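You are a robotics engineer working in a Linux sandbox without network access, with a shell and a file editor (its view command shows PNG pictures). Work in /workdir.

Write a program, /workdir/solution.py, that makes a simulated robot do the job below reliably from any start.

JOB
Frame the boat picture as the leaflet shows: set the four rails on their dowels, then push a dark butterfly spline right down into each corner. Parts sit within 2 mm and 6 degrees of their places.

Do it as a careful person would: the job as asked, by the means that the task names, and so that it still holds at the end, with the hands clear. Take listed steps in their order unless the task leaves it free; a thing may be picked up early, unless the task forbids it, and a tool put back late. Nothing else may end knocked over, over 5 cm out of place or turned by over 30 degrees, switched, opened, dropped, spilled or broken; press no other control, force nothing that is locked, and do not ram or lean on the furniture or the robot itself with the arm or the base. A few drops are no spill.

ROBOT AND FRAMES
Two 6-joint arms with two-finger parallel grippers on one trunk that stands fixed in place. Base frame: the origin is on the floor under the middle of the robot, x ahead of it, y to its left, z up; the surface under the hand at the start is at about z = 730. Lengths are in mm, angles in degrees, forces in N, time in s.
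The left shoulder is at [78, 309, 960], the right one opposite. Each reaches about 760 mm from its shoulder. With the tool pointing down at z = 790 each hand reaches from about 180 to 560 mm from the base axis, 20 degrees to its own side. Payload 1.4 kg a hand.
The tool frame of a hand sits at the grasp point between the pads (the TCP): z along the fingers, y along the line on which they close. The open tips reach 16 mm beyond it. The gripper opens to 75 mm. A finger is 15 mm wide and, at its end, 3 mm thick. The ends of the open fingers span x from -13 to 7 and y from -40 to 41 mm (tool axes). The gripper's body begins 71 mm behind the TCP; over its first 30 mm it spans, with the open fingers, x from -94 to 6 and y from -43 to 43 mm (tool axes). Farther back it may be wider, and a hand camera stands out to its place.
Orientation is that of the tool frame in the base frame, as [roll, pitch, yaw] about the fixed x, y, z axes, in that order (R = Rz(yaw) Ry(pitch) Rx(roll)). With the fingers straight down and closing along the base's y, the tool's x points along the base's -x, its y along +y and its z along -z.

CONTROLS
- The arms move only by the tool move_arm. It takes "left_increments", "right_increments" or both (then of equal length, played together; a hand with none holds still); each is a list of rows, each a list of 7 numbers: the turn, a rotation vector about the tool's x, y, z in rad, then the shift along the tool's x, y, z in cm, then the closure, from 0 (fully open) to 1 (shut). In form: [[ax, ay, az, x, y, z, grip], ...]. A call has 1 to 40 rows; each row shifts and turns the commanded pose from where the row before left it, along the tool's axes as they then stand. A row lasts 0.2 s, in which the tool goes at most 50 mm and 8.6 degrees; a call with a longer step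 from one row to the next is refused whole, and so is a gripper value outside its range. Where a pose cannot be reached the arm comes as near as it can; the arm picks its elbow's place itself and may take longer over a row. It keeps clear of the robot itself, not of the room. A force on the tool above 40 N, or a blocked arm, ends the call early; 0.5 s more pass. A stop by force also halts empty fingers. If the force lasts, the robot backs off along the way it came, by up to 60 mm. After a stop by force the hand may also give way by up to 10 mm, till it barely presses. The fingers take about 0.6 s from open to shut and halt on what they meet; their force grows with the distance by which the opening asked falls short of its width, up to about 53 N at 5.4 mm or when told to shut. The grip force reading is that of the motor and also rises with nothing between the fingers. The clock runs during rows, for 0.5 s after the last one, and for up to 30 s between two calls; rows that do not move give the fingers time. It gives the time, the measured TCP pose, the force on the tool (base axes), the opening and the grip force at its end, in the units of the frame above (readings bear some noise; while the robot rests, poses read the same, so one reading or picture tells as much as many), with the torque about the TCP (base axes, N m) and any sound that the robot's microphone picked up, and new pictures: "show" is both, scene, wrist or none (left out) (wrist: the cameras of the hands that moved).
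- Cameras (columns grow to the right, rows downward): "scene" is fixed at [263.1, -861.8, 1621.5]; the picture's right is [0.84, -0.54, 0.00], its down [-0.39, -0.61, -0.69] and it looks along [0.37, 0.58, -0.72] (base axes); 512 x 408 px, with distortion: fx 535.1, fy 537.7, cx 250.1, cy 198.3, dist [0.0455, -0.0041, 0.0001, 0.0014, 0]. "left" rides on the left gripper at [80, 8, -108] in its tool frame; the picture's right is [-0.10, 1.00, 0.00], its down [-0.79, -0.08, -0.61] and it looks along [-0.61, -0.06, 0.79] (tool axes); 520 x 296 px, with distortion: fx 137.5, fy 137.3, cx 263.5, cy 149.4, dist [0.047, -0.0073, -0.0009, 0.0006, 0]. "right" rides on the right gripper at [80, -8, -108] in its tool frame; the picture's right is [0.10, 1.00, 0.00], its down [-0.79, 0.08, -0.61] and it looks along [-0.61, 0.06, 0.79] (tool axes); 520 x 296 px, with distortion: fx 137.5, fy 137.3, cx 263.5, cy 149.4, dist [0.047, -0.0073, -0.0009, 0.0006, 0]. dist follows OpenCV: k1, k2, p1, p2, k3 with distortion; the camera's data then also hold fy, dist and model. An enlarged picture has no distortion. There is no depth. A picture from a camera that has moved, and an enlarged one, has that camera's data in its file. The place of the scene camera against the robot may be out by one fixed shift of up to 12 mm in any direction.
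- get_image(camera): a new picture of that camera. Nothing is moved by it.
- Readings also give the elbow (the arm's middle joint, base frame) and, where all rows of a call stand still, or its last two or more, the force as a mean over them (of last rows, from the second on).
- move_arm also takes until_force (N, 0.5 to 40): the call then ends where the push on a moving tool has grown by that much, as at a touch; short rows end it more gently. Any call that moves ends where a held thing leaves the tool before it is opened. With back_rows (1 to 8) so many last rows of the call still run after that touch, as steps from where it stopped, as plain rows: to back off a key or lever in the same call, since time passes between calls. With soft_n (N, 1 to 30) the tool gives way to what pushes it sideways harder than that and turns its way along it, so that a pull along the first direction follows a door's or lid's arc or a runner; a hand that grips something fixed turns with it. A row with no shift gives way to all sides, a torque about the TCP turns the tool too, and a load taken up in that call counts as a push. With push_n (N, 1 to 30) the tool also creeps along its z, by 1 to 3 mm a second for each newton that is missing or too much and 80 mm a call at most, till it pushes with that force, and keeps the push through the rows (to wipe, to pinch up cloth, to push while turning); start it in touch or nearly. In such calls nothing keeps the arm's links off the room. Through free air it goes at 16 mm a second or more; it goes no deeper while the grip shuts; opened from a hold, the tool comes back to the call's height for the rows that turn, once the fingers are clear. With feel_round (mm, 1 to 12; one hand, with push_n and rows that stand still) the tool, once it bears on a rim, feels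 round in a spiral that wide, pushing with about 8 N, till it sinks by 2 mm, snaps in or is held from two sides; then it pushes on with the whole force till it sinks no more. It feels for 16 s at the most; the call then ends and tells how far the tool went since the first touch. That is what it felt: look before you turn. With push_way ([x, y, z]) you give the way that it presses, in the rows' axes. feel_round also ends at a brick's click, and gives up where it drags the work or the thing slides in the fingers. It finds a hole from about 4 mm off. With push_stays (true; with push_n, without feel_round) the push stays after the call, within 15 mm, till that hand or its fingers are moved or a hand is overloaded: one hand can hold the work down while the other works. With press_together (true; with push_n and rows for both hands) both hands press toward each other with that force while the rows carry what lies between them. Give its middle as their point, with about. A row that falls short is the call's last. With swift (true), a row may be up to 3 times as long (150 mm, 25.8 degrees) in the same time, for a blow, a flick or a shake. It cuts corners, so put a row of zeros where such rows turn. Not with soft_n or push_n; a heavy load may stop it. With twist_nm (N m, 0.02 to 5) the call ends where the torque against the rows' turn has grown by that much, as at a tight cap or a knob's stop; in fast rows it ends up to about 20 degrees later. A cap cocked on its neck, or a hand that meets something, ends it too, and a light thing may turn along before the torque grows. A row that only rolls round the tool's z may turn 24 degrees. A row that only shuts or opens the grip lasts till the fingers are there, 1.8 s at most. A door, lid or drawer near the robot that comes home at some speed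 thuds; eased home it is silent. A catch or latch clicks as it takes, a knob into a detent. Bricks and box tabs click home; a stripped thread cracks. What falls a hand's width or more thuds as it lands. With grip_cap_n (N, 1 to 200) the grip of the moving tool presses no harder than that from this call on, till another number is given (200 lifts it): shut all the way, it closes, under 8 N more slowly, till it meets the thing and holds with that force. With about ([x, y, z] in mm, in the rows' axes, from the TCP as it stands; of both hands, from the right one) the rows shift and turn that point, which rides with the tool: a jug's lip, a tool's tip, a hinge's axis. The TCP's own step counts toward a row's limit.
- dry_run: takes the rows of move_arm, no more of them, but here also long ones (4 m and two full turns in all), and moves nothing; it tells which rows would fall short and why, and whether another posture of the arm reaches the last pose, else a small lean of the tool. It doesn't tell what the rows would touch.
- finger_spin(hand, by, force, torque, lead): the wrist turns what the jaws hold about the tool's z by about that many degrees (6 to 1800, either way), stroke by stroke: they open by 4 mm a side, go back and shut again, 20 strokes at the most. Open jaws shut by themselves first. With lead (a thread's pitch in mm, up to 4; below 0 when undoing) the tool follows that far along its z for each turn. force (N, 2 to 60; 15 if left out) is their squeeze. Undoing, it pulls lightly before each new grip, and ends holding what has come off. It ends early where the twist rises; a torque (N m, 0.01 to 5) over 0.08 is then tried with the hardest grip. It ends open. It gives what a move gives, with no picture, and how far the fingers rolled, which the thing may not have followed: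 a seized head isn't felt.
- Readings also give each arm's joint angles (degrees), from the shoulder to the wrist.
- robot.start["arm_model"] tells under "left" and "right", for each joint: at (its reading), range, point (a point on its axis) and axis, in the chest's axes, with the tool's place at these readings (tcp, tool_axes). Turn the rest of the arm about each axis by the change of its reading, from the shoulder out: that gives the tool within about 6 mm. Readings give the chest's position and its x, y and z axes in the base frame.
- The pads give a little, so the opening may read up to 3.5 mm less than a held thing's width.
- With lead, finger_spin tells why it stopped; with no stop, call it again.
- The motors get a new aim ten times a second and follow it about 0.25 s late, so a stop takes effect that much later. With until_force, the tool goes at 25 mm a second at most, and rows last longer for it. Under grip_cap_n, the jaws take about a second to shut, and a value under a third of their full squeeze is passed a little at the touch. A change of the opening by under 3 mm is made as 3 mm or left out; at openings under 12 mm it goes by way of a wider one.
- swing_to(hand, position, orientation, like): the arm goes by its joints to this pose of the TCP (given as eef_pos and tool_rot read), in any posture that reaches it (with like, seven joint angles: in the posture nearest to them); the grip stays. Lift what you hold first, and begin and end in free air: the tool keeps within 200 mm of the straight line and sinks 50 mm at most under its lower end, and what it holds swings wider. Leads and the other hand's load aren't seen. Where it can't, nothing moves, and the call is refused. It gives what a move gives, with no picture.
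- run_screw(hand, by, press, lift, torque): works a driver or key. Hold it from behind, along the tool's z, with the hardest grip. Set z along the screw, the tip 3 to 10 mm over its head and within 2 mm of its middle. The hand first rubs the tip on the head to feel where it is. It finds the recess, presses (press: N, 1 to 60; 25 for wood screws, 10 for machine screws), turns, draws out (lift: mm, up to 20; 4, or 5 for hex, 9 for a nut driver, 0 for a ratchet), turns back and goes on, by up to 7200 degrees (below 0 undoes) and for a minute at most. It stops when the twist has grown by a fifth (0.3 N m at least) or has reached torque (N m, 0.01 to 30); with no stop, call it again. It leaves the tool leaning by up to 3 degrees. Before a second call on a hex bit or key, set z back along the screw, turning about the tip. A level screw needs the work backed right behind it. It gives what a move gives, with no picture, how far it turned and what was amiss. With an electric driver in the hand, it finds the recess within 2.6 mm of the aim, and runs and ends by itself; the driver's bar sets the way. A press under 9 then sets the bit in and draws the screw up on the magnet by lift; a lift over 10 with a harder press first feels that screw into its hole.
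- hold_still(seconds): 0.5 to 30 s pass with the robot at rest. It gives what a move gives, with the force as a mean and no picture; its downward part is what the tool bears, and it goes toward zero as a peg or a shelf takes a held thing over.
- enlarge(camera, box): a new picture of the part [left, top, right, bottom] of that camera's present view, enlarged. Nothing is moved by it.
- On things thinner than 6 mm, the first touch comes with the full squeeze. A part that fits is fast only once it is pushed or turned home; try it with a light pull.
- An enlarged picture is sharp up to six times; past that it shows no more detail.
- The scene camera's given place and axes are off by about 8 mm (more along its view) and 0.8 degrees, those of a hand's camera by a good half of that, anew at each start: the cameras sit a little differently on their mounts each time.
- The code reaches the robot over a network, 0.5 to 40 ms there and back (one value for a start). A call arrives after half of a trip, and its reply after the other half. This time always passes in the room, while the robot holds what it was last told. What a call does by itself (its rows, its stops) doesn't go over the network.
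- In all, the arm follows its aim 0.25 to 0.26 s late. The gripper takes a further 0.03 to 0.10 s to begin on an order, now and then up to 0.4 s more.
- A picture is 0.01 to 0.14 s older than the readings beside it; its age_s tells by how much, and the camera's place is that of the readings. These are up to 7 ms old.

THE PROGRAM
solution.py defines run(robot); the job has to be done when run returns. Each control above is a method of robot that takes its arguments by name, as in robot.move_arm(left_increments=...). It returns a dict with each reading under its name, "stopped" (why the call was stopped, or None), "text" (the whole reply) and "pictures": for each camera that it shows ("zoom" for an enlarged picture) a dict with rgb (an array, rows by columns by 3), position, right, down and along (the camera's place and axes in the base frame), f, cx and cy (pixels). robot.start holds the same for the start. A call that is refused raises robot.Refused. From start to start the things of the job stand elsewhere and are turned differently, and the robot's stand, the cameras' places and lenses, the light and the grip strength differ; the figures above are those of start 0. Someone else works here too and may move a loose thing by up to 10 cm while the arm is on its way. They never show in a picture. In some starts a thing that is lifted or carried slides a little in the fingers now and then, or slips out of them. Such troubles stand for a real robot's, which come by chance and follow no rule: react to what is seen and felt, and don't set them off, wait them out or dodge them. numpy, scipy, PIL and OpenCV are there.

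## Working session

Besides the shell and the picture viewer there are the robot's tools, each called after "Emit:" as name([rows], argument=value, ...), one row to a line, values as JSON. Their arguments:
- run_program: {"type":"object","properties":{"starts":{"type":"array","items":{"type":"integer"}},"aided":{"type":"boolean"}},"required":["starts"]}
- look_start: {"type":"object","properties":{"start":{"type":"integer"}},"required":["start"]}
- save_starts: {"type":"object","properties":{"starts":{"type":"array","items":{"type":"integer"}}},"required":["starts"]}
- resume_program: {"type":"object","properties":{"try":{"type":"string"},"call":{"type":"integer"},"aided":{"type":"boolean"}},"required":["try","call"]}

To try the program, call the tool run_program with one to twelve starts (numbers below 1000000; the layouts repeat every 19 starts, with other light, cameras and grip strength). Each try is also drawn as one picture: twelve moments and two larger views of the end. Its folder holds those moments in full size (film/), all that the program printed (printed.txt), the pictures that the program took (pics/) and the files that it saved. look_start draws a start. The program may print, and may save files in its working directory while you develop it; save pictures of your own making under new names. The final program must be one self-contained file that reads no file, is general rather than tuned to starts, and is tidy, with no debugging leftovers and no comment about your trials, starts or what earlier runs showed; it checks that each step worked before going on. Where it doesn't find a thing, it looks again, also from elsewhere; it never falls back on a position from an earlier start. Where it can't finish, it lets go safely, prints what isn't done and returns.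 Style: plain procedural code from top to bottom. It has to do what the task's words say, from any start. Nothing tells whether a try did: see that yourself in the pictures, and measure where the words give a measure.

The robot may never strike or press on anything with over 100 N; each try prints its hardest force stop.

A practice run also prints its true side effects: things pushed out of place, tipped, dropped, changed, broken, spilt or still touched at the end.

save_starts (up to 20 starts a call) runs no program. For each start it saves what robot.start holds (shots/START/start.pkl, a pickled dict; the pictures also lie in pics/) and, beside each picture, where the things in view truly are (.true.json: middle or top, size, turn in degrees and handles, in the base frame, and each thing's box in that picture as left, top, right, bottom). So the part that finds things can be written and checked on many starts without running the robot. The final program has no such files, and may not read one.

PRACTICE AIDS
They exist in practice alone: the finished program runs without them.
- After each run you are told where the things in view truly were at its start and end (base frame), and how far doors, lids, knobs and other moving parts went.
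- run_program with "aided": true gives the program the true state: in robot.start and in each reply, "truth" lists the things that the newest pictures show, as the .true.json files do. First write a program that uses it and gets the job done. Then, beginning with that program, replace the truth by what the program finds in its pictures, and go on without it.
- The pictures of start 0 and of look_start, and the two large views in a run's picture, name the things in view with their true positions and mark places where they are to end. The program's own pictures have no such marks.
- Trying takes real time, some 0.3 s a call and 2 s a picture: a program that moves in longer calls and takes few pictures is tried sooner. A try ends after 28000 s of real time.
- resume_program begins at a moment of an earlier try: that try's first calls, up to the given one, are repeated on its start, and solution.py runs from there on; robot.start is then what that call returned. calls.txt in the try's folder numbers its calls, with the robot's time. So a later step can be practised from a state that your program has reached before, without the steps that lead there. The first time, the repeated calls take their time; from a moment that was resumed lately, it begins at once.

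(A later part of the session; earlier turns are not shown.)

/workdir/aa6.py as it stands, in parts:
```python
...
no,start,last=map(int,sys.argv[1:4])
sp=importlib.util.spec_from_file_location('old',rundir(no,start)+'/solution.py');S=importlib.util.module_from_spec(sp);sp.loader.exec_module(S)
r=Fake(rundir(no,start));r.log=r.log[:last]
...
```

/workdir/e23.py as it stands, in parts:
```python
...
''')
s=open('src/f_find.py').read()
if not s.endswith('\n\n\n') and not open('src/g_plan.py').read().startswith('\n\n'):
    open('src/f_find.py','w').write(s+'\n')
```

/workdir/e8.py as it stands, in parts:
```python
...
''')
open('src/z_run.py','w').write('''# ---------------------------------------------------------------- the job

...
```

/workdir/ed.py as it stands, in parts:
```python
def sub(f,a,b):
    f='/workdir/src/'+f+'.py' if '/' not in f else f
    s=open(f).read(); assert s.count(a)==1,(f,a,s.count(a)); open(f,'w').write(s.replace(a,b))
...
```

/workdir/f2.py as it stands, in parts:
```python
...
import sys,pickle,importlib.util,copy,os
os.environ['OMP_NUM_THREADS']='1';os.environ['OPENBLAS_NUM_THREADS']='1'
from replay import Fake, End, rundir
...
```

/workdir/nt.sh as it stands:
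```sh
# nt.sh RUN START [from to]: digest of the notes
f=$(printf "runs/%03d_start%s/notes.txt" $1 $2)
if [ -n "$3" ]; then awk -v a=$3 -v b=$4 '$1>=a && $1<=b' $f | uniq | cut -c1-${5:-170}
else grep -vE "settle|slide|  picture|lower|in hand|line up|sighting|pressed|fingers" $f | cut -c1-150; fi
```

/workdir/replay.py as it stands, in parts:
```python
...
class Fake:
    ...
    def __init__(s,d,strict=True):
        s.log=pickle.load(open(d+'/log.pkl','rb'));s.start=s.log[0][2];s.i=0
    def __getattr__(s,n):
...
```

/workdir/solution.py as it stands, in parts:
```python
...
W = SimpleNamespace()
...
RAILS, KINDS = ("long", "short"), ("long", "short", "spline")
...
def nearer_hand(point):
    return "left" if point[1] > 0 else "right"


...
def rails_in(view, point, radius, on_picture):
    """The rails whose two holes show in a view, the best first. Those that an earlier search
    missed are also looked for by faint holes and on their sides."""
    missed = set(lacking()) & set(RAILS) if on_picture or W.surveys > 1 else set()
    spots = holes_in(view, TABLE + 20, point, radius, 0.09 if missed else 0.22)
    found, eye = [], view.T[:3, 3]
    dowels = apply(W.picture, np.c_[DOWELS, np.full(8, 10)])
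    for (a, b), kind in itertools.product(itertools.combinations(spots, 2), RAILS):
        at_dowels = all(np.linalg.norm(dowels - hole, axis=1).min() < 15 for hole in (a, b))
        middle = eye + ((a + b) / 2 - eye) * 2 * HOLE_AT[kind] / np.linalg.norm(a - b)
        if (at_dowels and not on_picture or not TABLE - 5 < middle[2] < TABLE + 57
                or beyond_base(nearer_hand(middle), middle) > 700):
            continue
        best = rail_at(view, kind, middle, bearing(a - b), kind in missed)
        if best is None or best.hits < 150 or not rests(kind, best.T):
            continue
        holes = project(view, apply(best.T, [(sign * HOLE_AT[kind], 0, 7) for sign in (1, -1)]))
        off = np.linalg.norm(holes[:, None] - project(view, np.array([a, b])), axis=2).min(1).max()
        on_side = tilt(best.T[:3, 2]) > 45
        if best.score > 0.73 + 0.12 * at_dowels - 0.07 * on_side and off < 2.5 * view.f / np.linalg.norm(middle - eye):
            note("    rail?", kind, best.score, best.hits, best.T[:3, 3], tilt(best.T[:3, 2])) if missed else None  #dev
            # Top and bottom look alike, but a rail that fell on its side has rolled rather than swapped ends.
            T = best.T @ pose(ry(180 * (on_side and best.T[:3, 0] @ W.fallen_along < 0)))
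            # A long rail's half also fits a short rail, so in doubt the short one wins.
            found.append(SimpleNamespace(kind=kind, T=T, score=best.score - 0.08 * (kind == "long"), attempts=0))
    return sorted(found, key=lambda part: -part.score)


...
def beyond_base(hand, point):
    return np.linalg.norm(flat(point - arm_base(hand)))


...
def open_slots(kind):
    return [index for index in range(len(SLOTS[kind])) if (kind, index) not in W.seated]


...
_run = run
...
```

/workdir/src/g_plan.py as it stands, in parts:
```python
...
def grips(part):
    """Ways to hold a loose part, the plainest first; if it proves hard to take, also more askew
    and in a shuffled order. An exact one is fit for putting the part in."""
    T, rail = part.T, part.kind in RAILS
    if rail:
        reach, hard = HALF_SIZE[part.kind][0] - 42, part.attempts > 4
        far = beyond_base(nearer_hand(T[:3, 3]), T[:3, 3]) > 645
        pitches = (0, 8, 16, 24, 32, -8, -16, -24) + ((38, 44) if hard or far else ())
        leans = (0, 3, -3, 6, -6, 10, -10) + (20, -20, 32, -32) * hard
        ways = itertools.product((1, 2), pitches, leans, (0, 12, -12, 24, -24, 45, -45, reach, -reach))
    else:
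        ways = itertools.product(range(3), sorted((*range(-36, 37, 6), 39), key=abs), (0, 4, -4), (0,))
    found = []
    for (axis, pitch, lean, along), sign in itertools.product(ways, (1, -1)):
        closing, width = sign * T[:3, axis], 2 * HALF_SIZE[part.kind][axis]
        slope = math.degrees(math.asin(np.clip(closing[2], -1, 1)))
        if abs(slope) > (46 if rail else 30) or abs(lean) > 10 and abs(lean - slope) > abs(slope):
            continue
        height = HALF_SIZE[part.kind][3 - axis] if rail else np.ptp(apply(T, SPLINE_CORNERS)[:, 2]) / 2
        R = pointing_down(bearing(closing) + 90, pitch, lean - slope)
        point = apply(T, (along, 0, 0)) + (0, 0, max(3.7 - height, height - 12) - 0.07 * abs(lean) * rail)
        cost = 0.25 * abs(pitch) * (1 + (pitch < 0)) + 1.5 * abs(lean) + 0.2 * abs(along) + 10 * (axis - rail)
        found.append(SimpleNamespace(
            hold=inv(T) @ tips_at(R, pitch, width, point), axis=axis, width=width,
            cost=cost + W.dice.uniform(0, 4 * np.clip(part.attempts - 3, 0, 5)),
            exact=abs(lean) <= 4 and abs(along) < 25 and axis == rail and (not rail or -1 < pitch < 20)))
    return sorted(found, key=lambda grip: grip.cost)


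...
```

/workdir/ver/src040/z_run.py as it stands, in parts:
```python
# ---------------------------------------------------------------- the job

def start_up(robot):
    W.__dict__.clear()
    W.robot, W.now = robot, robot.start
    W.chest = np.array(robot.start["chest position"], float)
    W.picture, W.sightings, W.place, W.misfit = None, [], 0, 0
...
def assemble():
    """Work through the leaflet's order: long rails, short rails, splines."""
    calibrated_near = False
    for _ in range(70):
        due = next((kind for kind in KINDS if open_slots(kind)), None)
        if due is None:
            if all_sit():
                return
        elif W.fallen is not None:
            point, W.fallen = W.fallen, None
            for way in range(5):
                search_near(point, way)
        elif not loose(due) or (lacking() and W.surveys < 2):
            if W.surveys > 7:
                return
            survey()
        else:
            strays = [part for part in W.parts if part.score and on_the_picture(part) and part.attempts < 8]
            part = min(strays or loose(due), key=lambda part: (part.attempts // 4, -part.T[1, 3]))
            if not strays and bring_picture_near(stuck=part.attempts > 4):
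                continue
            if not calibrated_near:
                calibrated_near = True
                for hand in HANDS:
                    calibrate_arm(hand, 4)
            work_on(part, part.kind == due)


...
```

```bash
cd /workdir; sh nt.sh 51 390 | head -150
```

```text
79     far patch [410.7, -607.4, 747.0]
96   refit spline [0.98, 160, [449.3, 416.9, 765.2], [5.6, -6.3, 18.2, 2.5, 0.1, 160.9]]
98   refit spline [1.0, 213, [464.3, 290.8, 760.1], [1.6, -8.6, 13.1, -1.0, 1.1, 144.5]]
101   refit spline None
103   refit spline [0.35, 77, [404.9, -133.1, 745.3], [1.3, -21.2, -1.7, -19.7, -78.3, 17.9]]
107   refit spline [0.95, 207, [405.6, -135.4, 736.4], [-0.5, -0.4, -10.6, 47.7, 42.2, 75.4]]
109   refit spline [0.95, 159, [408.8, -135.2, 737.7], [3.9, 15.9, -9.3, 47.2, 42.5, 75.4]]
111   refit spline None
113   refit spline None
117   refit spline [0.99, 180, [467.3, -272.5, 748.4], [-0.8, 2.4, 1.4, -1.2, 0.9, 174.8]]
123 survey [['spline', 467.0, -273.0, 748.0, 0.99], ['short', 545.0, -240.0, 742.0, 1.0], ['spline', 409.0, -135.0, 738.0, 0.95], ['spline', 411.0, -6
127     rail? short 0.92 234 [546.0, -240.7, 745.4] 0.45
129     rail? short 0.99 257 [548.4, -240.7, 743.9] 2.02
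129     rail? long 0.73 227 [547.8, -222.0, 743.0] 2.25
131     rail? short 0.95 323 [550.4, -243.3, 746.0] 1.43
135     rail? short 0.9 282 [550.5, -244.0, 744.4] 1.85
146     rail? short 0.99 310 [544.8, 325.9, 751.6] 3.55
146     rail? long 0.77 295 [726.0, 413.4, 744.1] 3.66
148     rail? short 0.98 328 [545.3, 328.6, 751.8] 3.45
148     rail? long 0.74 275 [708.7, 415.3, 758.2] 17.46
150     rail? short 0.92 307 [545.0, 327.5, 747.8] 3.1
152     rail? short 0.99 259 [539.9, 326.1, 744.5] 2.67
154     rail? short 0.94 315 [545.3, 330.6, 751.7] 3.79
154     rail? long 0.78 293 [723.2, 418.4, 748.2] 4.53
157     rail? short 0.95 322 [548.0, -241.5, 744.1] 1.79
160 survey [['spline', 467.0, -273.0, 748.0, 0.99], ['short', 545.0, -240.0, 742.0, 1.0], ['spline', 409.0, -135.0, 738.0, 0.95], ['spline', 411.0, -6
187   refit long [0.94, 477, [730.7, 416.3, 747.7], [-2.7, 5.2, 3.5, 0.5, 0.2, 0.6]]
187 pick left long [730.7, 416.3, 747.7] 29.0 44.0 [74.9, 0.5, -12.3, 2.8, -41.8, -1.2]
191   refit long [0.93, 353, [728.0, 413.7, 750.4], [3.6, -0.2, 2.8, -3.7, 0.4, -0.2]]
200   shut 26.8 28.0 [0.7, 1.9, 0.7] [-5.6, -0.1, 1.2]
208 set down [360.0, 425.0, 742.2] 2.72
210 OBSTRUCTED left
219 set down [340.0, 375.0, 740.1] 1.61
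221 OBSTRUCTED left
226 set down [320.0, 425.0, 740.1] 1.61
228 OBSTRUCTED left
233 set down [280.0, 425.0, 740.1] 1.61
236 OBSTRUCTED left
241 set down [300.0, 375.0, 740.1] 1.61
246 OBSTRUCTED left
254   refit long [1.0, 335, [293.5, 377.6, 754.3], [2.2, -5.6, 5.9, -2.0, 3.6, -0.2]]
254 pick left long [293.5, 377.6, 754.3] 0.0 44.0 [-3.2, -0.0, -12.5, -0.0, 0.0, -0.0]
258   refit long [0.96, 287, [297.2, 376.3, 751.7], [0.9, 3.8, -2.6, -2.4, 0.3, 0.1]]
262   shut 27.1 28.0 [1.3, 0.1, -0.3] [2.9, 0.9, 5.4]
265 put in long 0
271 put in long 0
277 put in long 0
283 put in long 0
289 put in long 0
295 put in long 0
301 put in long 0
312 set down [340.0, 425.0, 737.0] 0.0
314 OBSTRUCTED left
323 set down [340.0, 375.0, 737.0] 0.0
327 OBSTRUCTED left
332 set down [300.0, 425.0, 737.0] 0.0
335 OBSTRUCTED left
340 set down [300.0, 375.0, 737.0] 0.0
345 OBSTRUCTED left
350 set down [380.0, 425.0, 737.0] 0.0
355 OBSTRUCTED left
363   refit long [1.0, 331, [377.4, 423.1, 757.0], [0.3, 2.6, 5.6, 2.7, -4.8, -0.4]]
363 pick left long [377.4, 423.1, 757.0] 0.0 44.0 [-1.6, 0.0, -12.9, 0.0, 0.0, -0.1]
367   refit long [0.98, 341, [379.1, 424.1, 752.8], [0.8, -1.7, -4.2, 0.9, 0.3, 0.7]]
371   shut 27.1 28.0 [1.0, 0.6, 0.5] [-3.6, -0.9, 3.9]
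374 put in long 0
380 put in long 0
386 put in long 0
392 put in long 0
398 put in long 0
404 put in long 0
410 put in long 0
421 set down [340.0, 425.0, 737.0] 0.0
424 OBSTRUCTED left
433 set down [340.0, 375.0, 737.0] 0.0
438 OBSTRUCTED left
443 set down [300.0, 425.0, 737.0] 0.0
445 OBSTRUCTED left
450 set down [300.0, 375.0, 737.0] 0.0
454 OBSTRUCTED left
459 set down [260.0, 425.0, 737.0] 0.0
462 OBSTRUCTED left
470   refit long [0.99, 333, [254.8, 420.5, 757.3], [0.2, 3.3, 5.3, 2.4, -4.9, -0.1]]
470 pick left long [254.8, 420.5, 757.3] 2.4 44.0 [-2.7, -0.0, -13.4, 0.0, 0.0, 0.1]
474   refit long [0.98, 336, [257.5, 423.5, 754.2], [2.5, -2.9, -3.3, 0.8, -0.5, 0.7]]
479   shut 27.0 28.0 [-0.2, -0.1, -0.9] [0.1, 1.1, -0.6]
482 put in long 0
488 put in long 0
494 put in long 0
498 put in long 0
504 put in long 0
510 put in long 0
516 put in long 0
527 set down [340.0, 425.0, 737.0] 0.0
531 OBSTRUCTED left
540 set down [340.0, 375.0, 737.0] 0.0
545 OBSTRUCTED left
550 set down [300.0, 425.0, 737.0] 0.0
554 OBSTRUCTED left
559 set down [300.0, 375.0, 737.0] 0.0
564 STOPPED stopped in row 3 (left hand): the force on the tool passed its limit at 45 N (the readings are from after the stop); the commanded pose is
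564 HALTED []
569 set down [260.0, 425.0, 737.0] 0.0
571 OBSTRUCTED left
579   refit long [0.99, 336, [252.0, 423.8, 758.0], [-2.2, -3.6, 5.7, -0.2, 4.3, -0.3]]
579 pick left long [252.0, 423.8, 758.0] 2.78 44.0 [2.7, -0.0, -13.4, -0.0, -4.2, 0.0]
583   refit long [0.93, 327, [254.1, 426.1, 754.2], [-1.7, 2.4, -3.9, -0.5, 0.4, 0.5]]
587   shut 27.1 28.0 [0.4, -0.4, -0.4] [-0.7, 1.3, 0.0]
590 put in long 1
596 put in long 1
602 put in long 1
608 put in long 1
612 put in long 1
616 put in long 1
622 put in long 1
633 set down [340.0, 425.0, 737.0] 0.0
637 OBSTRUCTED left
646 set down [340.0, 375.0, 737.0] 0.0
650 OBSTRUCTED left
655 set down [300.0, 425.0, 737.0] 0.0
658 OBSTRUCTED left
663 set down [300.0, 375.0, 737.0] 0.0
668 OBSTRUCTED left
673 set down [260.0, 425.0, 737.0] 0.0
676 OBSTRUCTED left
684   refit long [0.99, 331, [253.5, 423.2, 758.0], [1.5, 3.7, 5.5, 2.2, -4.0, -0.3]]
684 pick left long [253.5, 423.2, 758.0] 6.67 44.0 [8.2, -0.0, -13.6, 0.0, 0.0, 0.0]
688   refit long [0.98, 299, [256.2, 426.5, 754.4], [2.8, -3.1, -3.7, 0.6, -0.7, 0.6]]
693   shut 27.0 28.0 [0.3, 0.6, 0.6] [-1.9, 0.4, 2.3]
696 put in long 0
702 put in long 0
708 put in long 0
714 put in long 0
720 put in long 0
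726 put in long 0
732 put in long 0
743 set down [340.0, 425.0, 737.0] 0.01
747 OBSTRUCTED left
756 set down [340.0, 375.0, 737.0] 0.0
761 STOPPED stopped in row 2 (left hand): the force on the tool passed its limit at 42 N (the readings are from after the stop); the commanded pose is
761 HALTED []
766 set down [300.0, 425.0, 737.0] 0.0
770 OBSTRUCTED left
775 set down [300.0, 375.0, 737.0] 0.0
780 OBSTRUCTED left
785 set down [380.0, 425.0, 737.0] 0.0
788 OBSTRUCTED left
796   refit long [0.99, 331, [377.1, 423.4, 757.1], [-0.6, 3.1, 4.3, 2.7, -4.4, -0.3]]
796 pick left long [377.1, 423.4, 757.1] 5.0 44.0 [10.4, -0.0, -12.8, 0.0, 0.0, -0.0]
800   refit long [0.97, 329, [378.8, 425.0, 752.9], [1.4, -1.5, -4.3, 0.8, 0.2, 0.7]]
```

View /workdir/runs/051_start390/film.png

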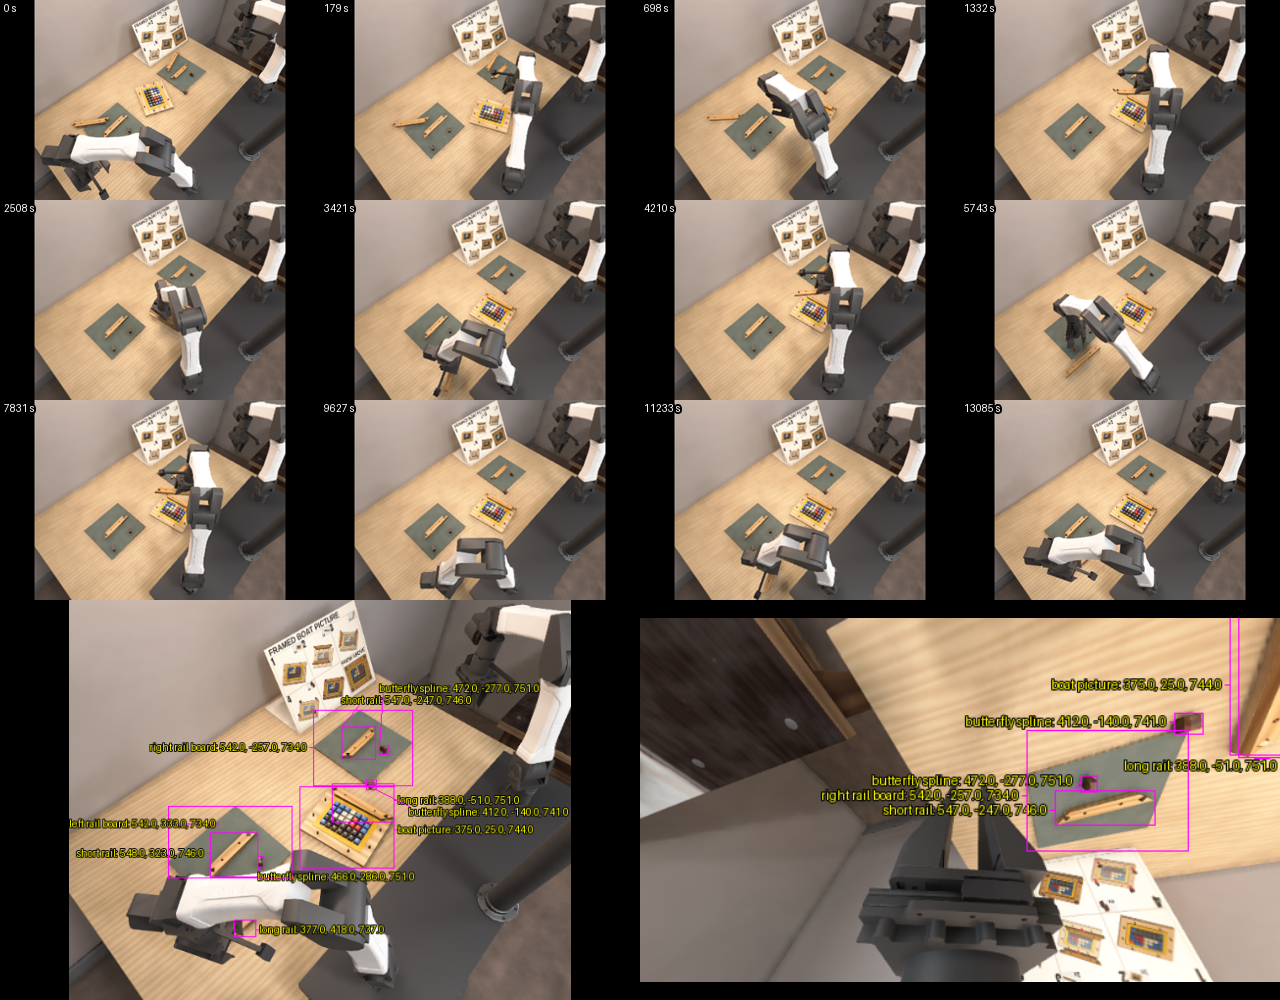

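```bash
cd /workdir && sh nt.sh 51 390 0 78 170 | head -70; echo; sh nt.sh 51 390 160 186 170 | head -40; echo; sh nt.sh 51 390 263 285 170
```

```text
10 fingers left 0.97
21 fingers right 0.97
24     picture 0.68 295 [-0.1, 0.6, 16.8, -1.9, 3.4, 2.5]
26     picture 0.81 628 [3.8, 1.8, 9.3, -2.5, -1.2, -1.5]
26   sighting left 1.79 [368.1, 42.4] 10.0
28     picture 0.56 469 [4.7, -2.5, -7.9, -1.0, 4.3, -0.3]
28     picture 0.61 504 [0.6, -0.4, -8.0, -0.1, 5.4, 1.9]
29     picture 0.59 494 [4.2, -2.1, -7.5, -1.0, 5.0, -0.5]
29     picture 0.68 562 [-0.1, -0.1, -7.0, -0.1, 5.6, 1.5]
31     picture 0.48 351 [6.5, -10.0, 3.8, -2.4, 3.5, 0.0]
31     picture 0.53 376 [1.8, -1.2, 1.5, 1.4, 0.5, 2.8]
32     picture 0.39 272 [7.1, -11.7, 2.1, 3.3, 4.8, -0.4]
32     picture 0.76 511 [2.4, 0.6, 4.8, -2.9, 3.6, 2.2]
32   sighting left 60.9 [375.5, 36.9] 11.93
34     picture 0.51 422 [4.5, 6.5, 4.4, 1.3, 2.3, -0.2]
34     picture 0.51 423 [-3.9, 1.6, 4.4, 1.3, 2.2, -1.2]
35     picture 0.55 461 [4.2, 6.6, 4.7, 1.0, 2.1, -0.3]
35     picture 0.55 454 [-4.1, 1.7, 4.7, 0.9, 2.0, -1.2]
37     picture 0.66 554 [-3.4, -4.1, -11.9, -4.2, 1.5, 0.9]
37     picture 0.67 561 [0.7, -7.2, -11.4, -4.0, 1.5, -0.0]
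38     picture 0.78 655 [-3.6, -3.0, -10.8, -4.1, 1.3, 1.0]
38     picture 0.78 652 [0.4, -6.4, -10.8, -4.1, 1.3, 0.1]
38   sighting left 184.67 [375.7, 38.1] 11.8
40     picture 0.66 556 [2.0, -3.0, -11.2, -4.8, 0.0, -0.2]
40     picture 0.66 558 [1.9, -6.6, -11.2, -4.8, 0.0, 0.7]
41     picture 0.82 689 [2.1, -0.5, -7.8, -3.9, -0.1, -0.1]
41     picture 0.82 691 [0.1, -3.7, -7.7, -3.9, -0.2, 0.7]
41   sighting left 52.19 [381.7, 43.5] 10.61
43     picture 0.49 357 [0.4, -3.5, -0.9, 3.5, 2.3, 0.1]
43     picture 0.45 319 [4.1, -0.7, 4.7, 3.2, -1.3, 2.0]
44     picture 0.54 368 [0.2, -5.0, 4.7, 3.3, -2.0, -0.5]
44     picture 0.54 371 [1.6, -0.5, 4.7, 3.3, -1.9, 1.9]
47     picture 0.5 378 [0.7, -6.1, 7.8, -1.5, -1.5, -2.8]
47     picture 0.73 560 [0.5, -1.5, 6.8, -2.3, -1.5, -0.3]
49     picture 0.91 714 [-3.1, -9.3, 8.3, -0.5, -1.9, -2.8]
49   sighting right 5.76 [373.5, 37.4] 9.15
51     picture 0.44 392 [-0.3, 4.8, 2.8, -3.4, 1.6, 1.0]
51     picture 0.75 629 [1.1, 3.1, -3.9, -0.5, 0.8, 1.5]
52     picture 0.49 433 [-1.1, 0.2, 7.3, -1.4, 9.0, 6.6]
52     picture 0.76 637 [1.1, 3.6, -4.2, -0.5, 0.7, 1.4]
54     picture 0.41 312 [-1.3, -3.6, -1.9, 1.1, 0.9, -0.1]
54     picture 0.67 505 [-0.2, 0.3, -5.6, -3.6, 0.7, 1.3]
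55     picture 0.43 294 [-0.4, -3.8, 1.7, 5.0, 1.1, -0.2]
55     picture 0.74 519 [-0.6, 0.8, -5.8, -4.6, 0.6, 1.3]
57     picture 0.81 673 [-0.8, 4.1, -1.2, 2.1, 0.5, 0.3]
57     picture 0.61 508 [-0.2, 3.8, -1.1, -1.9, 0.9, 1.6]
57   sighting right 20.62 [374.3, 33.3] 9.17
59     picture 0.63 524 [-6.0, 1.8, 6.8, 0.3, 1.2, -0.4]
59     picture 0.63 523 [-4.2, -1.4, 6.8, 0.3, 1.2, 0.8]
60     picture 0.79 654 [-6.4, 2.4, 7.4, -1.3, 0.6, -0.7]
60     picture 0.79 655 [-4.3, 1.2, 7.4, -1.3, 0.6, 0.5]
60   sighting right 70.78 [372.2, 33.2] 9.0
62     picture 0.58 430 [8.4, -5.5, 0.7, -0.1, -1.9, 0.2]
62     picture 0.58 427 [1.9, -0.0, 1.0, -0.0, -1.8, -0.7]
63     picture 0.65 475 [8.3, -5.3, 0.2, -0.7, -1.8, 0.2]
63     picture 0.62 456 [-0.3, 0.4, 0.3, -0.6, -1.8, -0.8]
65     picture 0.74 611 [2.5, -2.2, 8.1, 0.0, 0.2, 0.7]
65     picture 0.8 666 [-1.8, 0.8, 2.9, 1.4, 0.3, 0.1]
65   sighting right 39.52 [370.6, 32.8] 9.32

160 survey [['spline', 467.0, -273.0, 748.0, 0.99], ['short', 545.0, -240.0, 742.0, 1.0], ['spline', 409.0, -135.0, 738.0, 0.95], ['spline', 411.0, -607.0, 747.0, 0], ['s
162     picture 0.61 506 [-0.7, 2.2, 0.9, 0.4, 2.7, -0.3]
162     picture 0.6 497 [-2.3, 1.2, 0.9, 0.2, 2.7, 1.0]
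163     picture 0.67 561 [-1.0, 2.5, 0.4, 0.1, 2.7, -0.4]
163     picture 0.67 556 [-2.8, 1.4, 0.9, 0.8, 2.8, 0.9]
165     picture 0.76 535 [0.1, 2.5, -5.6, 4.4, 0.2, -0.3]
165     picture 0.76 533 [0.5, 1.2, -5.6, 4.4, 0.2, 1.0]
166     picture 0.72 501 [0.1, 2.4, -5.1, 4.3, 0.2, -0.3]
166     picture 0.72 502 [0.4, 1.0, -5.1, 4.3, 0.3, 1.0]
168     picture 0.64 534 [-1.4, -5.4, -10.0, -3.8, 0.1, 0.3]
168     picture 0.65 538 [1.0, -7.0, -10.0, -3.8, 0.0, 1.6]
169     picture 0.77 641 [-1.2, -3.3, -6.9, -3.0, -0.2, 0.4]
169     picture 0.77 639 [1.5, -2.9, -6.9, -3.0, -0.2, 1.7]
169   sighting left 53.26 [370.4, 33.1] 9.62
171     picture 0.71 523 [2.3, -3.2, 3.5, -0.3, -1.1, -0.5]
171     picture 0.71 525 [1.0, 1.0, 3.4, -0.6, -1.0, 1.4]
172     picture 0.53 371 [3.4, -2.5, 4.4, 3.9, -2.1, -0.6]
172     picture 0.53 369 [3.8, -0.5, 4.4, 4.0, -2.0, 1.4]
175     picture 0.74 624 [-3.0, 4.0, -1.2, -1.7, -0.3, -0.9]
175     picture 0.74 625 [0.5, 1.2, -1.2, -1.7, -0.4, 1.1]
176     picture 0.77 645 [-3.1, 4.2, -1.4, -1.9, -0.3, -1.0]
176     picture 0.75 628 [0.7, 3.6, -1.5, -2.0, -0.4, 0.9]
176   sighting right 44.9 [369.0, 36.4] 8.25
178     picture 0.7 521 [-6.2, -5.9, 2.7, -3.8, -0.8, 0.5]
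178     picture 0.66 493 [-0.6, 1.3, 2.9, -2.2, -0.3, 0.6]
179     picture 0.75 551 [-5.4, -5.6, 2.6, -4.1, -0.8, 0.5]
179     picture 0.76 555 [0.8, 2.0, 2.5, -4.1, -0.7, 0.7]
181     picture 0.85 646 [1.0, -6.8, -3.1, -0.9, 0.2, 0.5]
181     picture 0.85 648 [-0.7, 1.9, -3.1, -0.9, 0.1, 0.7]
181   sighting right 15.37 [369.5, 34.0] 8.81
183     picture 0.88 732 [-0.6, -1.6, 0.8, 0.5, 0.3, 0.5]
183   sighting right 22.38 [369.9, 32.6] 9.33

265     in hand 0.92 202 [-0.4, -0.0, -1.3, -2.1, 0.2, 0.3]
265 put in long 0
267     picture 0.49 277 [2.9, -10.1, -10.2, -0.2, 0.2, -0.3]
267     picture 0.42 226 [6.6, -2.8, -3.5, 0.1, 0.1, -0.2]
267     picture 0.6 327 [1.5, -11.6, -10.2, 0.2, -0.0, -0.4]
267     picture 0.43 230 [2.2, 7.1, 3.3, -0.1, 0.1, -0.2]
267     picture 0.42 219 [-3.5, 1.5, 4.7, -0.0, -0.0, -0.0]
267     picture 0.49 276 [4.6, -0.2, -10.2, -0.2, 0.2, -0.3]
267     picture 0.49 277 [2.9, -10.1, -4.2, -0.2, 0.2, -0.3]
269     picture 0.71 341 [1.8, -3.3, 3.3, -0.2, -0.2, -0.7]
269     picture 0.73 350 [0.1, -0.4, 3.5, -0.2, -0.2, 0.7]
271     picture 0.85 342 [1.2, 0.7, 2.9, -0.1, -0.1, -0.5]
271     picture 0.85 341 [1.2, 1.4, 2.9, -0.1, -0.1, 0.8]
271 put in long 0
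273     picture 0.49 300 [1.9, -9.8, -11.2, -0.0, 0.1, 0.2]
273     picture 0.43 227 [4.5, 3.0, 1.0, 0.1, -0.1, -0.0]
273     picture 0.61 342 [0.5, -12.2, -12.2, 0.3, -0.2, 0.1]
273     picture 0.38 195 [0.6, 12.2, 7.2, 0.1, 0.0, 0.2]
273     picture 0.4 215 [-0.1, -2.8, -1.6, 0.2, -0.1, 0.2]
273     picture 0.48 297 [3.4, 0.1, -11.2, -0.0, 0.1, 0.2]
273     picture 0.49 299 [1.9, -9.8, -5.2, -0.0, 0.1, 0.2]
275     picture 0.66 304 [-1.4, 0.6, -2.3, -0.0, -0.1, 0.4]
275     picture 0.71 329 [0.7, -0.4, 0.4, 0.0, -0.1, 1.2]
277     picture 0.83 342 [0.7, -0.4, -0.4, -0.2, -0.1, 0.0]
277     picture 0.83 342 [-0.1, 1.2, 2.5, -0.2, -0.1, 0.8]
277 put in long 0
279     picture 0.47 269 [2.1, -9.7, -12.1, -0.2, 0.1, 0.3]
279     picture 0.45 230 [4.4, 5.8, 3.7, 0.1, 0.1, 0.4]
279     picture 0.6 334 [0.6, -11.4, -12.0, 0.4, -0.2, 0.4]
279     picture 0.38 191 [1.0, 13.7, 8.3, -0.0, 0.0, 0.4]
279     picture 0.42 219 [-0.2, -1.7, -1.0, 0.2, -0.1, 0.5]
279     picture 0.4 252 [1.5, -10.2, -9.3, 0.1, 0.1, -3.3]
279     picture 0.47 267 [2.1, -9.6, -6.1, -0.2, 0.1, 0.3]
281     picture 0.71 336 [-0.2, -3.6, 0.8, -0.2, -0.2, -0.3]
281     picture 0.72 340 [0.1, -0.4, 3.3, -0.2, -0.2, 0.6]
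283     picture 0.81 324 [0.1, 0.8, 0.2, -0.1, -0.1, -0.0]
283     picture 0.81 326 [2.0, 1.7, 2.7, -0.1, -0.1, 0.8]
283 put in long 0
285     picture 0.47 281 [1.8, -10.1, -12.0, -0.1, 0.1, 0.3]
285     picture 0.44 228 [4.1, 5.3, 3.4, 0.1, 0.1, 0.4]
285     picture 0.61 340 [0.3, -12.0, -12.4, 0.3, -0.1, 0.3]
285     picture 0.37 186 [0.6, 13.3, 8.3, 0.1, 0.1, 0.3]
285     picture 0.42 222 [-0.5, -2.6, -1.7, 0.1, -0.1, 0.5]
285     picture 0.44 231 [2.4, 16.7, 6.9, -0.1, 0.0, 0.4]
285     picture 0.47 290 [1.8, -10.5, -6.6, -0.2, 0.2, 0.3]
```

```bash
cd /workdir && sed -n 60,273p src/e_look.py; grep -h "^calls" runs/04*/printed.txt runs/050*/printed.txt runs/03[5-9]*/printed.txt | awk '{print $6}' | sort -n | tr '\n' ' '
```

```text
            found.append((abs(tilt(ray) - slant) + 0.4 * astray
                          + 0.08 * abs(turn) + 0.25 * abs(roll) + 0.1 * abs(pitch), T))
    return [T for _, T in sorted(found, key=lambda entry: entry[0])]


def look_at(hand, point, distance, choice=0, slant=0, heading=None):
    """Bring the camera over a point, from farther off if need be. A later choice gives another angle."""
    for further in (0, 40, 90, 160, 250):
        options = viewpoints(hand, point, distance + further, slant, heading)
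        if options:
            goal = options[11 * choice % min(len(options), 50)]
            return travel(hand, goal) or travel(hand, goal)
    return False


def square(point, radius):
    return np.array(point, float) + prism_corners(rectangle(radius, radius), 0, 0)


def tints(view):
    """How much redder than green, and greener than blue, each pixel is; shadows change neither."""
    rgb = cv2.GaussianBlur(view.rgb.astype(np.float32), (0, 0), 0.8) + 4
    return np.log(rgb[..., :2] / rgb[..., 1:]), rgb[..., 0]


def colours(view, leeway=0):
    """Masks of the colours that matter, judged against the table's wood. Yellow is graded, as glare pales it.
    With leeway, brown also takes in a spline's sides where they mirror a green board."""
    tint, red = tints(view)
    warm, rich = np.moveaxis(tint - W.wood[view.hand], 2, 0)
    rust, free = warm - 0.6 * rich, view.covered == 0
    return SimpleNamespace(yellow=(free & (warm < 0.2) & (red > 70)) * np.clip((rich - 0.15) / 0.4, 0, 1),
                           green=free & (warm < -0.13) & (rust < -0.06) & (rich > -0.32) & (red < 200),
                           brown=free & (rust > 0.075 - leeway) & (warm > 0.02 - 1.5 * leeway),
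                           wood=free & (red > 70) & (rich > -0.11) & (rich < 0.5)
                           & (((warm > -0.08) & (rust < 0.075)) | (red > 240)))


def on_map(view, mask, z):
    return top_down(view, mask.astype(np.float32), z, MAP_CORNER, MAP_SHAPE, MAP_CELL)


def share_on(layer, points):
    """The share of the points at which a layer of the map is set."""
    columns, rows = ((points[:, :2] - MAP_CORNER) / MAP_CELL).astype(int).T
    return (abs(layer[rows.clip(0, MAP_SHAPE[0] - 1), columns.clip(0, MAP_SHAPE[1] - 1)]) > 0.5).mean()


def best_match(layer, stencil, radius, yaws, z):
    """The best match of a turned stencil to a layer of the map, and its pose."""
    around = np.dstack(np.meshgrid(*[np.arange(-radius, radius + 1, MAP_CELL)] * 2))
    best = (-1, None)
    for yaw in yaws:
        kernel = stencil(abs(around @ rz(yaw)[:2, :2])).astype(np.float32)
        _, match, _, at = cv2.minMaxLoc(cv2.filter2D(layer, -1, kernel, borderType=cv2.BORDER_CONSTANT))
        if match > best[0]:
            best = (match, pose(rz(yaw), (*(MAP_CORNER + np.array(at) * MAP_CELL), z)))
    return best


def spot_picture(view):
    """The picture's rough pose, from the ring of yellow mat round the keys."""
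    def stencil(local):
        return (2.0 * (local < np.add(MAT, 1)).all(2) - (local < np.add(BASE, -8)).all(2)
                - 1.5 * (local < np.add(KEY_BLOCK, -4)).all(2))

    z = TABLE + BASE_HEIGHT
    match, T = best_match(on_map(view, colours(view).yellow, z + MAT_TOP), stencil, 130, range(0, 180, 4), z)
    if match < 250:
        return None
    return T @ pose(rz(180)) if W.picture is not None and T[:3, 0] @ W.picture[:3, 0] < 0 else T


def fit_picture(views, T, reach, lean=0.3):
    """The picture's fit from a pose, behind the part in the hand; None if it is poor."""
    held = [(W.held.kind, views[0].tool @ W.held.in_hand)] if W.held else []
    result = fit(views, picture_edges, T, reach, (30, 30, 30, lean, lean, 15), blocking(held))
    note("    picture", result.score, result.hits, to_vector(inv(T) @ result.T) * DEG)  #dev
    return result if result.score > 0.7 and result.hits > 70 else None


def first_good(results, enough=0.85):
    """The first fit that is good enough, or else the best one."""
    best = None
    for result in filter(None, results):
        if best is None or result.score > best.score:
            best = result
        if best.score > enough:
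            break
    return best


def locate_picture(view, lean, anywhere):
    """The picture's fit in a view: near its last place or else, if asked for, wherever its mat shows."""
    offsets = np.vstack([(0, 0, 0), *(sign * np.diag((10, 10, 6)) for sign in (1, -1) if not anywhere)])
    best = W.picture is not None and first_good(
        (fit_picture([view], shifted(W.picture, offset), 10, lean) for offset in offsets), 0.8)
    if anywhere and not (best and best.score > 0.85):
        guess = spot_picture(view)
        best = first_good([best, guess is not None and fit_picture([view], guess, 12, lean)])
    return best if best and best.score > 0.76 and best.hits > 190 else None


def follow_picture(view, anywhere=True):
    """Update the picture's pose from a view. False if it doesn't show there."""
    result = locate_picture(view, 0.3, anywhere)
    if result is not None:
        W.picture = pose(rz(bearing(result.T[:, 0])), result.T[:3, 3])
    return result is not None


def see_picture(hand):
    """Measure the picture from where the hand is. False if it has been moved."""
    corners = apply(W.picture, prism_corners(rectangle(*np.add(BASE, 8)), 0, KEY_TOP))
    return follow_picture(snap(hand, corners), anywhere=False)


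def calibrate_camera(hand):
    """Find how the camera sits on the hand from where it sees the fingers."""
    for attempt in range(3):
        travel(hand, pose(pointing_down(180, -25),
                          (300 + 20 * attempt, (330 - 70 * attempt) * SIDE[hand], TABLE + 110)))
        views = []
        for width in (20, 48, FULL_OPENING):
            set_opening(hand, width)
            for depth in (-45, 0):
                corners = [(x, sign * (width / 2 + 12), z) for x, z in ((9, 22), (0, depth - 10)) for sign in (1, -1)]
                views.append(snap(hand, apply(tool_pose(hand), corners)))
        tint, red = (np.concatenate(layers) for layers in zip(*map(tints, views)))
        W.wood[hand] = np.median(tint[(red > 110) & (red < 245) & (tint.sum(2) > 0.2)], 0)
        for view in views:
            view.T, view.covered = W.mount[hand], 0 * view.covered
        result = fit(views, finger_edges, pose(), 12, (6, 6, 6, 0.6, 0.6, 0.6))
        note("fingers", hand, result.score)  #dev
        if result.score > 0.6:
            W.mount[hand] = inv(result.T) @ W.mount[hand]
            return True
    return False


def solve_errors():
    """Fit both arms' errors to the sightings of the picture, which stood still at each of its places.
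    Gives how badly the sightings agree."""
    places = sorted({sighting.place for sighting in W.sightings})
    last = [[s.T for s in W.sightings if s.place == place][-1] for place in places]
    x = np.r_[np.zeros(22), np.ravel([(*T[:2, 3], bearing(T[:, 0])) for T in last])]
    prior = np.r_[np.tile(1 / np.array([0.6, 0.8, 0.8, 2.5, 2.5, 3, 6, 6, 3, 0.5, 0.5]) ** 2, 2),
                  np.full(3 * len(places), 1e-9)]

    def miss(own, s):
        camera = corrected(s.view.hand, s.view.read, s.view.joints, own[:11]) @ W.mount[s.view.hand]
        picture = pose(rz(own[13]), (own[11], own[12], TABLE + BASE_HEIGHT))
        return to_vector(inv(s.T) @ s.view.T @ inv(camera) @ picture)

    for tolerance in (1e6, 1e4, 300, 40, 40):
        normal_matrix, pull, misfit = np.diag(prior), -prior * x, prior @ x ** 2
        for s in W.sightings:
            own = np.r_[11 * HANDS.index(s.view.hand) + np.arange(11), 22 + 3 * places.index(s.place) + np.arange(3)]
            e = miss(x[own], s)
            J = np.array([miss(x[own] + 1e-3 * step, s) - e for step in np.eye(14)]).T / 1e-3
            play_in_joints = J[:, :6] * (0.2, 0.1, 0.1, 0.1, 0.15, 0.15)
            weight = np.linalg.inv(np.linalg.inv(s.certainty) + play_in_joints @ play_in_joints.T
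                                   + np.diag([0.4] * 3 + [0.0015] * 3) ** 2)
            misfit += e @ weight @ e
            weight /= 1 + e @ weight @ e / tolerance
            normal_matrix[np.ix_(own, own)] += J.T @ weight @ J
            pull[own] -= J.T @ weight @ e
        x = x + np.linalg.solve(normal_matrix, pull)
    set_errors("left", x[:11])
    set_errors("right", x[11:22])
    W.picture = pose(rz(x[-1]), (x[-3], x[-2], TABLE + BASE_HEIGHT))
    return misfit


def sight_picture(view):
    """Find the picture in a view and improve the calibration by it. A sighting that disagrees
    with the earlier ones means that the picture has been moved."""
    result = locate_picture(view, 8, True)
    if result is None:
        return False
    W.sightings.append(SimpleNamespace(view=view, T=result.T, certainty=result.certainty, place=W.place))
    misfit = solve_errors()
    note("  sighting", view.hand, misfit - W.misfit, W.picture[:2, 3], bearing(W.picture[:, 0]))  #dev
    if misfit > W.misfit + 45:
        W.sightings[-1].place = W.place = W.place + 1
        misfit = solve_errors()
    W.misfit = misfit
    return True


def find_picture(hand, take=follow_picture):
    """Look for the picture where it was, then all over the middle of the table, then again from other angles."""
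    points = [] if W.picture is None else [(W.picture[:3, 3], 260, 150), (W.picture[:3, 3], 360, 260)]
    points += [(np.array([x, y * SIDE[hand], TABLE]), 380, 260)
               for x, y in ((580, 40), (430, 0), (700, 0), (560, 220), (560, -120))]
    return any(look_at(hand, point, distance, choice) and take(snap(hand, square(point, radius)))
               for choice in (0, 2) for point, distance, radius in points)


def calibrate_arm(hand, count):
    """Look at the picture with the wrist in postures as different as it can take."""
    options = [T for distance in (230, 280, 350) for T in viewpoints(hand, W.picture[:3, 3], distance)[:70]]
    if not options:
        return
    postures = np.array([joints_for(hand, T) for T in options]) * (1, 1, 1, 1, 1, 0.7)
    chosen = [0]
    while len(chosen) < count:
        chosen.append(np.linalg.norm(postures[:, None] - postures[chosen], axis=2).min(1).argmax())
    for index in sorted(chosen, key=lambda index: postures[index, 5]):
        travel(hand, options[index])
        if not sight_picture(snap(hand, square(W.picture[:3, 3], 150))):
            sight_picture(snap(hand, square(W.picture[:3, 3], 260)))


639.0 797.1 803.8 811.9 825.5 834.5 839.4 853.3 859.7 867.2 875.8 877.0 890.5 895.1 898.4 900.9 904.2 904.2 910.5 911.4 918.0 920.9 926.9 934.2 941.4 947.2 954.1 957.5 957.6 957.8 960.3 961.0 963.8 965.7 973.9 975.5 986.6 993.8 996.2 997.3 1005.3 1010.1 1011.0 1063.4 1071.5 1074.6 1086.6 1088.4 1097.9 1140.5 1166.2 1214.9 1227.8 1255.8 1272.7 1455.5 1622.5 
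```

```bash
cd /workdir && python - <<'E'
from ed import sub
sub('src/z_run.py','''# ---------------------------------------------------------------- the job

''','''# ---------------------------------------------------------------- the job

PATIENCE = 3600      # seconds after which no further step is begun


''')
sub('src/z_run.py','''        due = next((kind for kind in KINDS if open_slots(kind)), None)
        if due is None:
''','''        due = next((kind for kind in KINDS if open_slots(kind)), None)
        if W.now["t"] > PATIENCE:
            return
        if due is None:
''')
E
cat > b3.py <<'E'
import sys,glob,types,os
from replay import Fake,End
os.environ['OMP_NUM_THREADS']='1'
dirs=sorted(d for r in('050','048','039','038') for d in glob.glob(f'/workdir/runs/{r}_start*') if os.path.exists(d+'/log.pkl'))
seen={}
for d in dirs[::-1]: seen.setdefault(int(d.split('start')[1])%19,d)
for lay,d in sorted(seen.items())[int(sys.argv[1])::2]:
    src=open(d+'/solution.py').read();assert 'middle) > 700' in src
    S=types.ModuleType('s');exec(src.replace('middle) > 700','middle) > 730'),S.__dict__)
    r0=S.rails_in;far=[]
    def rails_in(*a):
        f=r0(*a);far.extend((p.kind,p.T[:3,3].round().tolist(),round(p.score,2)) for p in f if S.beyond_base(S.nearer_hand(p.T[:3,3]),p.T[:3,3])>660);return f
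    S.rails_in=rails_in;r=Fake(d);r.log=r.log[:95]
    try:S._run(r)
    except End as e: print(lay,d[-12:],e,far,max(round(S.beyond_base(S.nearer_hand(p.T[:3,3]),p.T[:3,3])) for p in S.W.parts),flush=True)
E
(OMP_NUM_THREADS=1 timeout 550 python b3.py 0 > /tmp/b3_0.txt 2>&1 &  OMP_NUM_THREADS=1 timeout 550 python b3.py 1 > /tmp/b3_1.txt 2>&1; wait); cat /tmp/b3_?.txt
```

```text
0 050_start380 log ended [] 572
2 050_start382 log ended [] 649
4 050_start384 log ended [] 573
6 050_start386 log ended [] 571
8 050_start388 log ended [] 549
10 050_start390 log ended [] 618
12 039_start354 log ended [] 605
14 048_start318 log ended [] 601
16 048_start377 log ended [] 615
18 050_start379 log ended [] 616
1 048_start476 log ended [] 611
3 050_start383 log ended [] 626
5 050_start385 log ended [] 587
7 050_start387 log ended [] 574
9 050_start389 log ended [] 556
11 039_start353 log ended [] 622
13 039_start355 log ended [] 611
15 048_start300 log ended [] 584
17 050_start378 log ended [] 581
```

```bash
cd /workdir && python - <<'E'
from ed import sub
sub('src/g_plan.py','T[:3, 3]) > 645','T[:3, 3]) > 660')
sub('src/f_find.py','middle) > 700','middle) > 730')
E
sh mk.sh && cp solution.py ver/052.py && python lint.py
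```

```text
unused top: ['run'] dups: set()
unused in picture_edges {'view'}
unused in finger_edges {'eye', 'coarse'}
undefined x top
undefined y top
undefined z top
undefined sx top
undefined sy top
undefined i top
undefined j top
undefined a top
undefined kind top
undefined yaw top
undefined pitch top
undefined roll top
undefined back top
undefined front top
undefined thickness top
attrs never read {None}
lines 2021 longest 120 over 120: 0
[]
```

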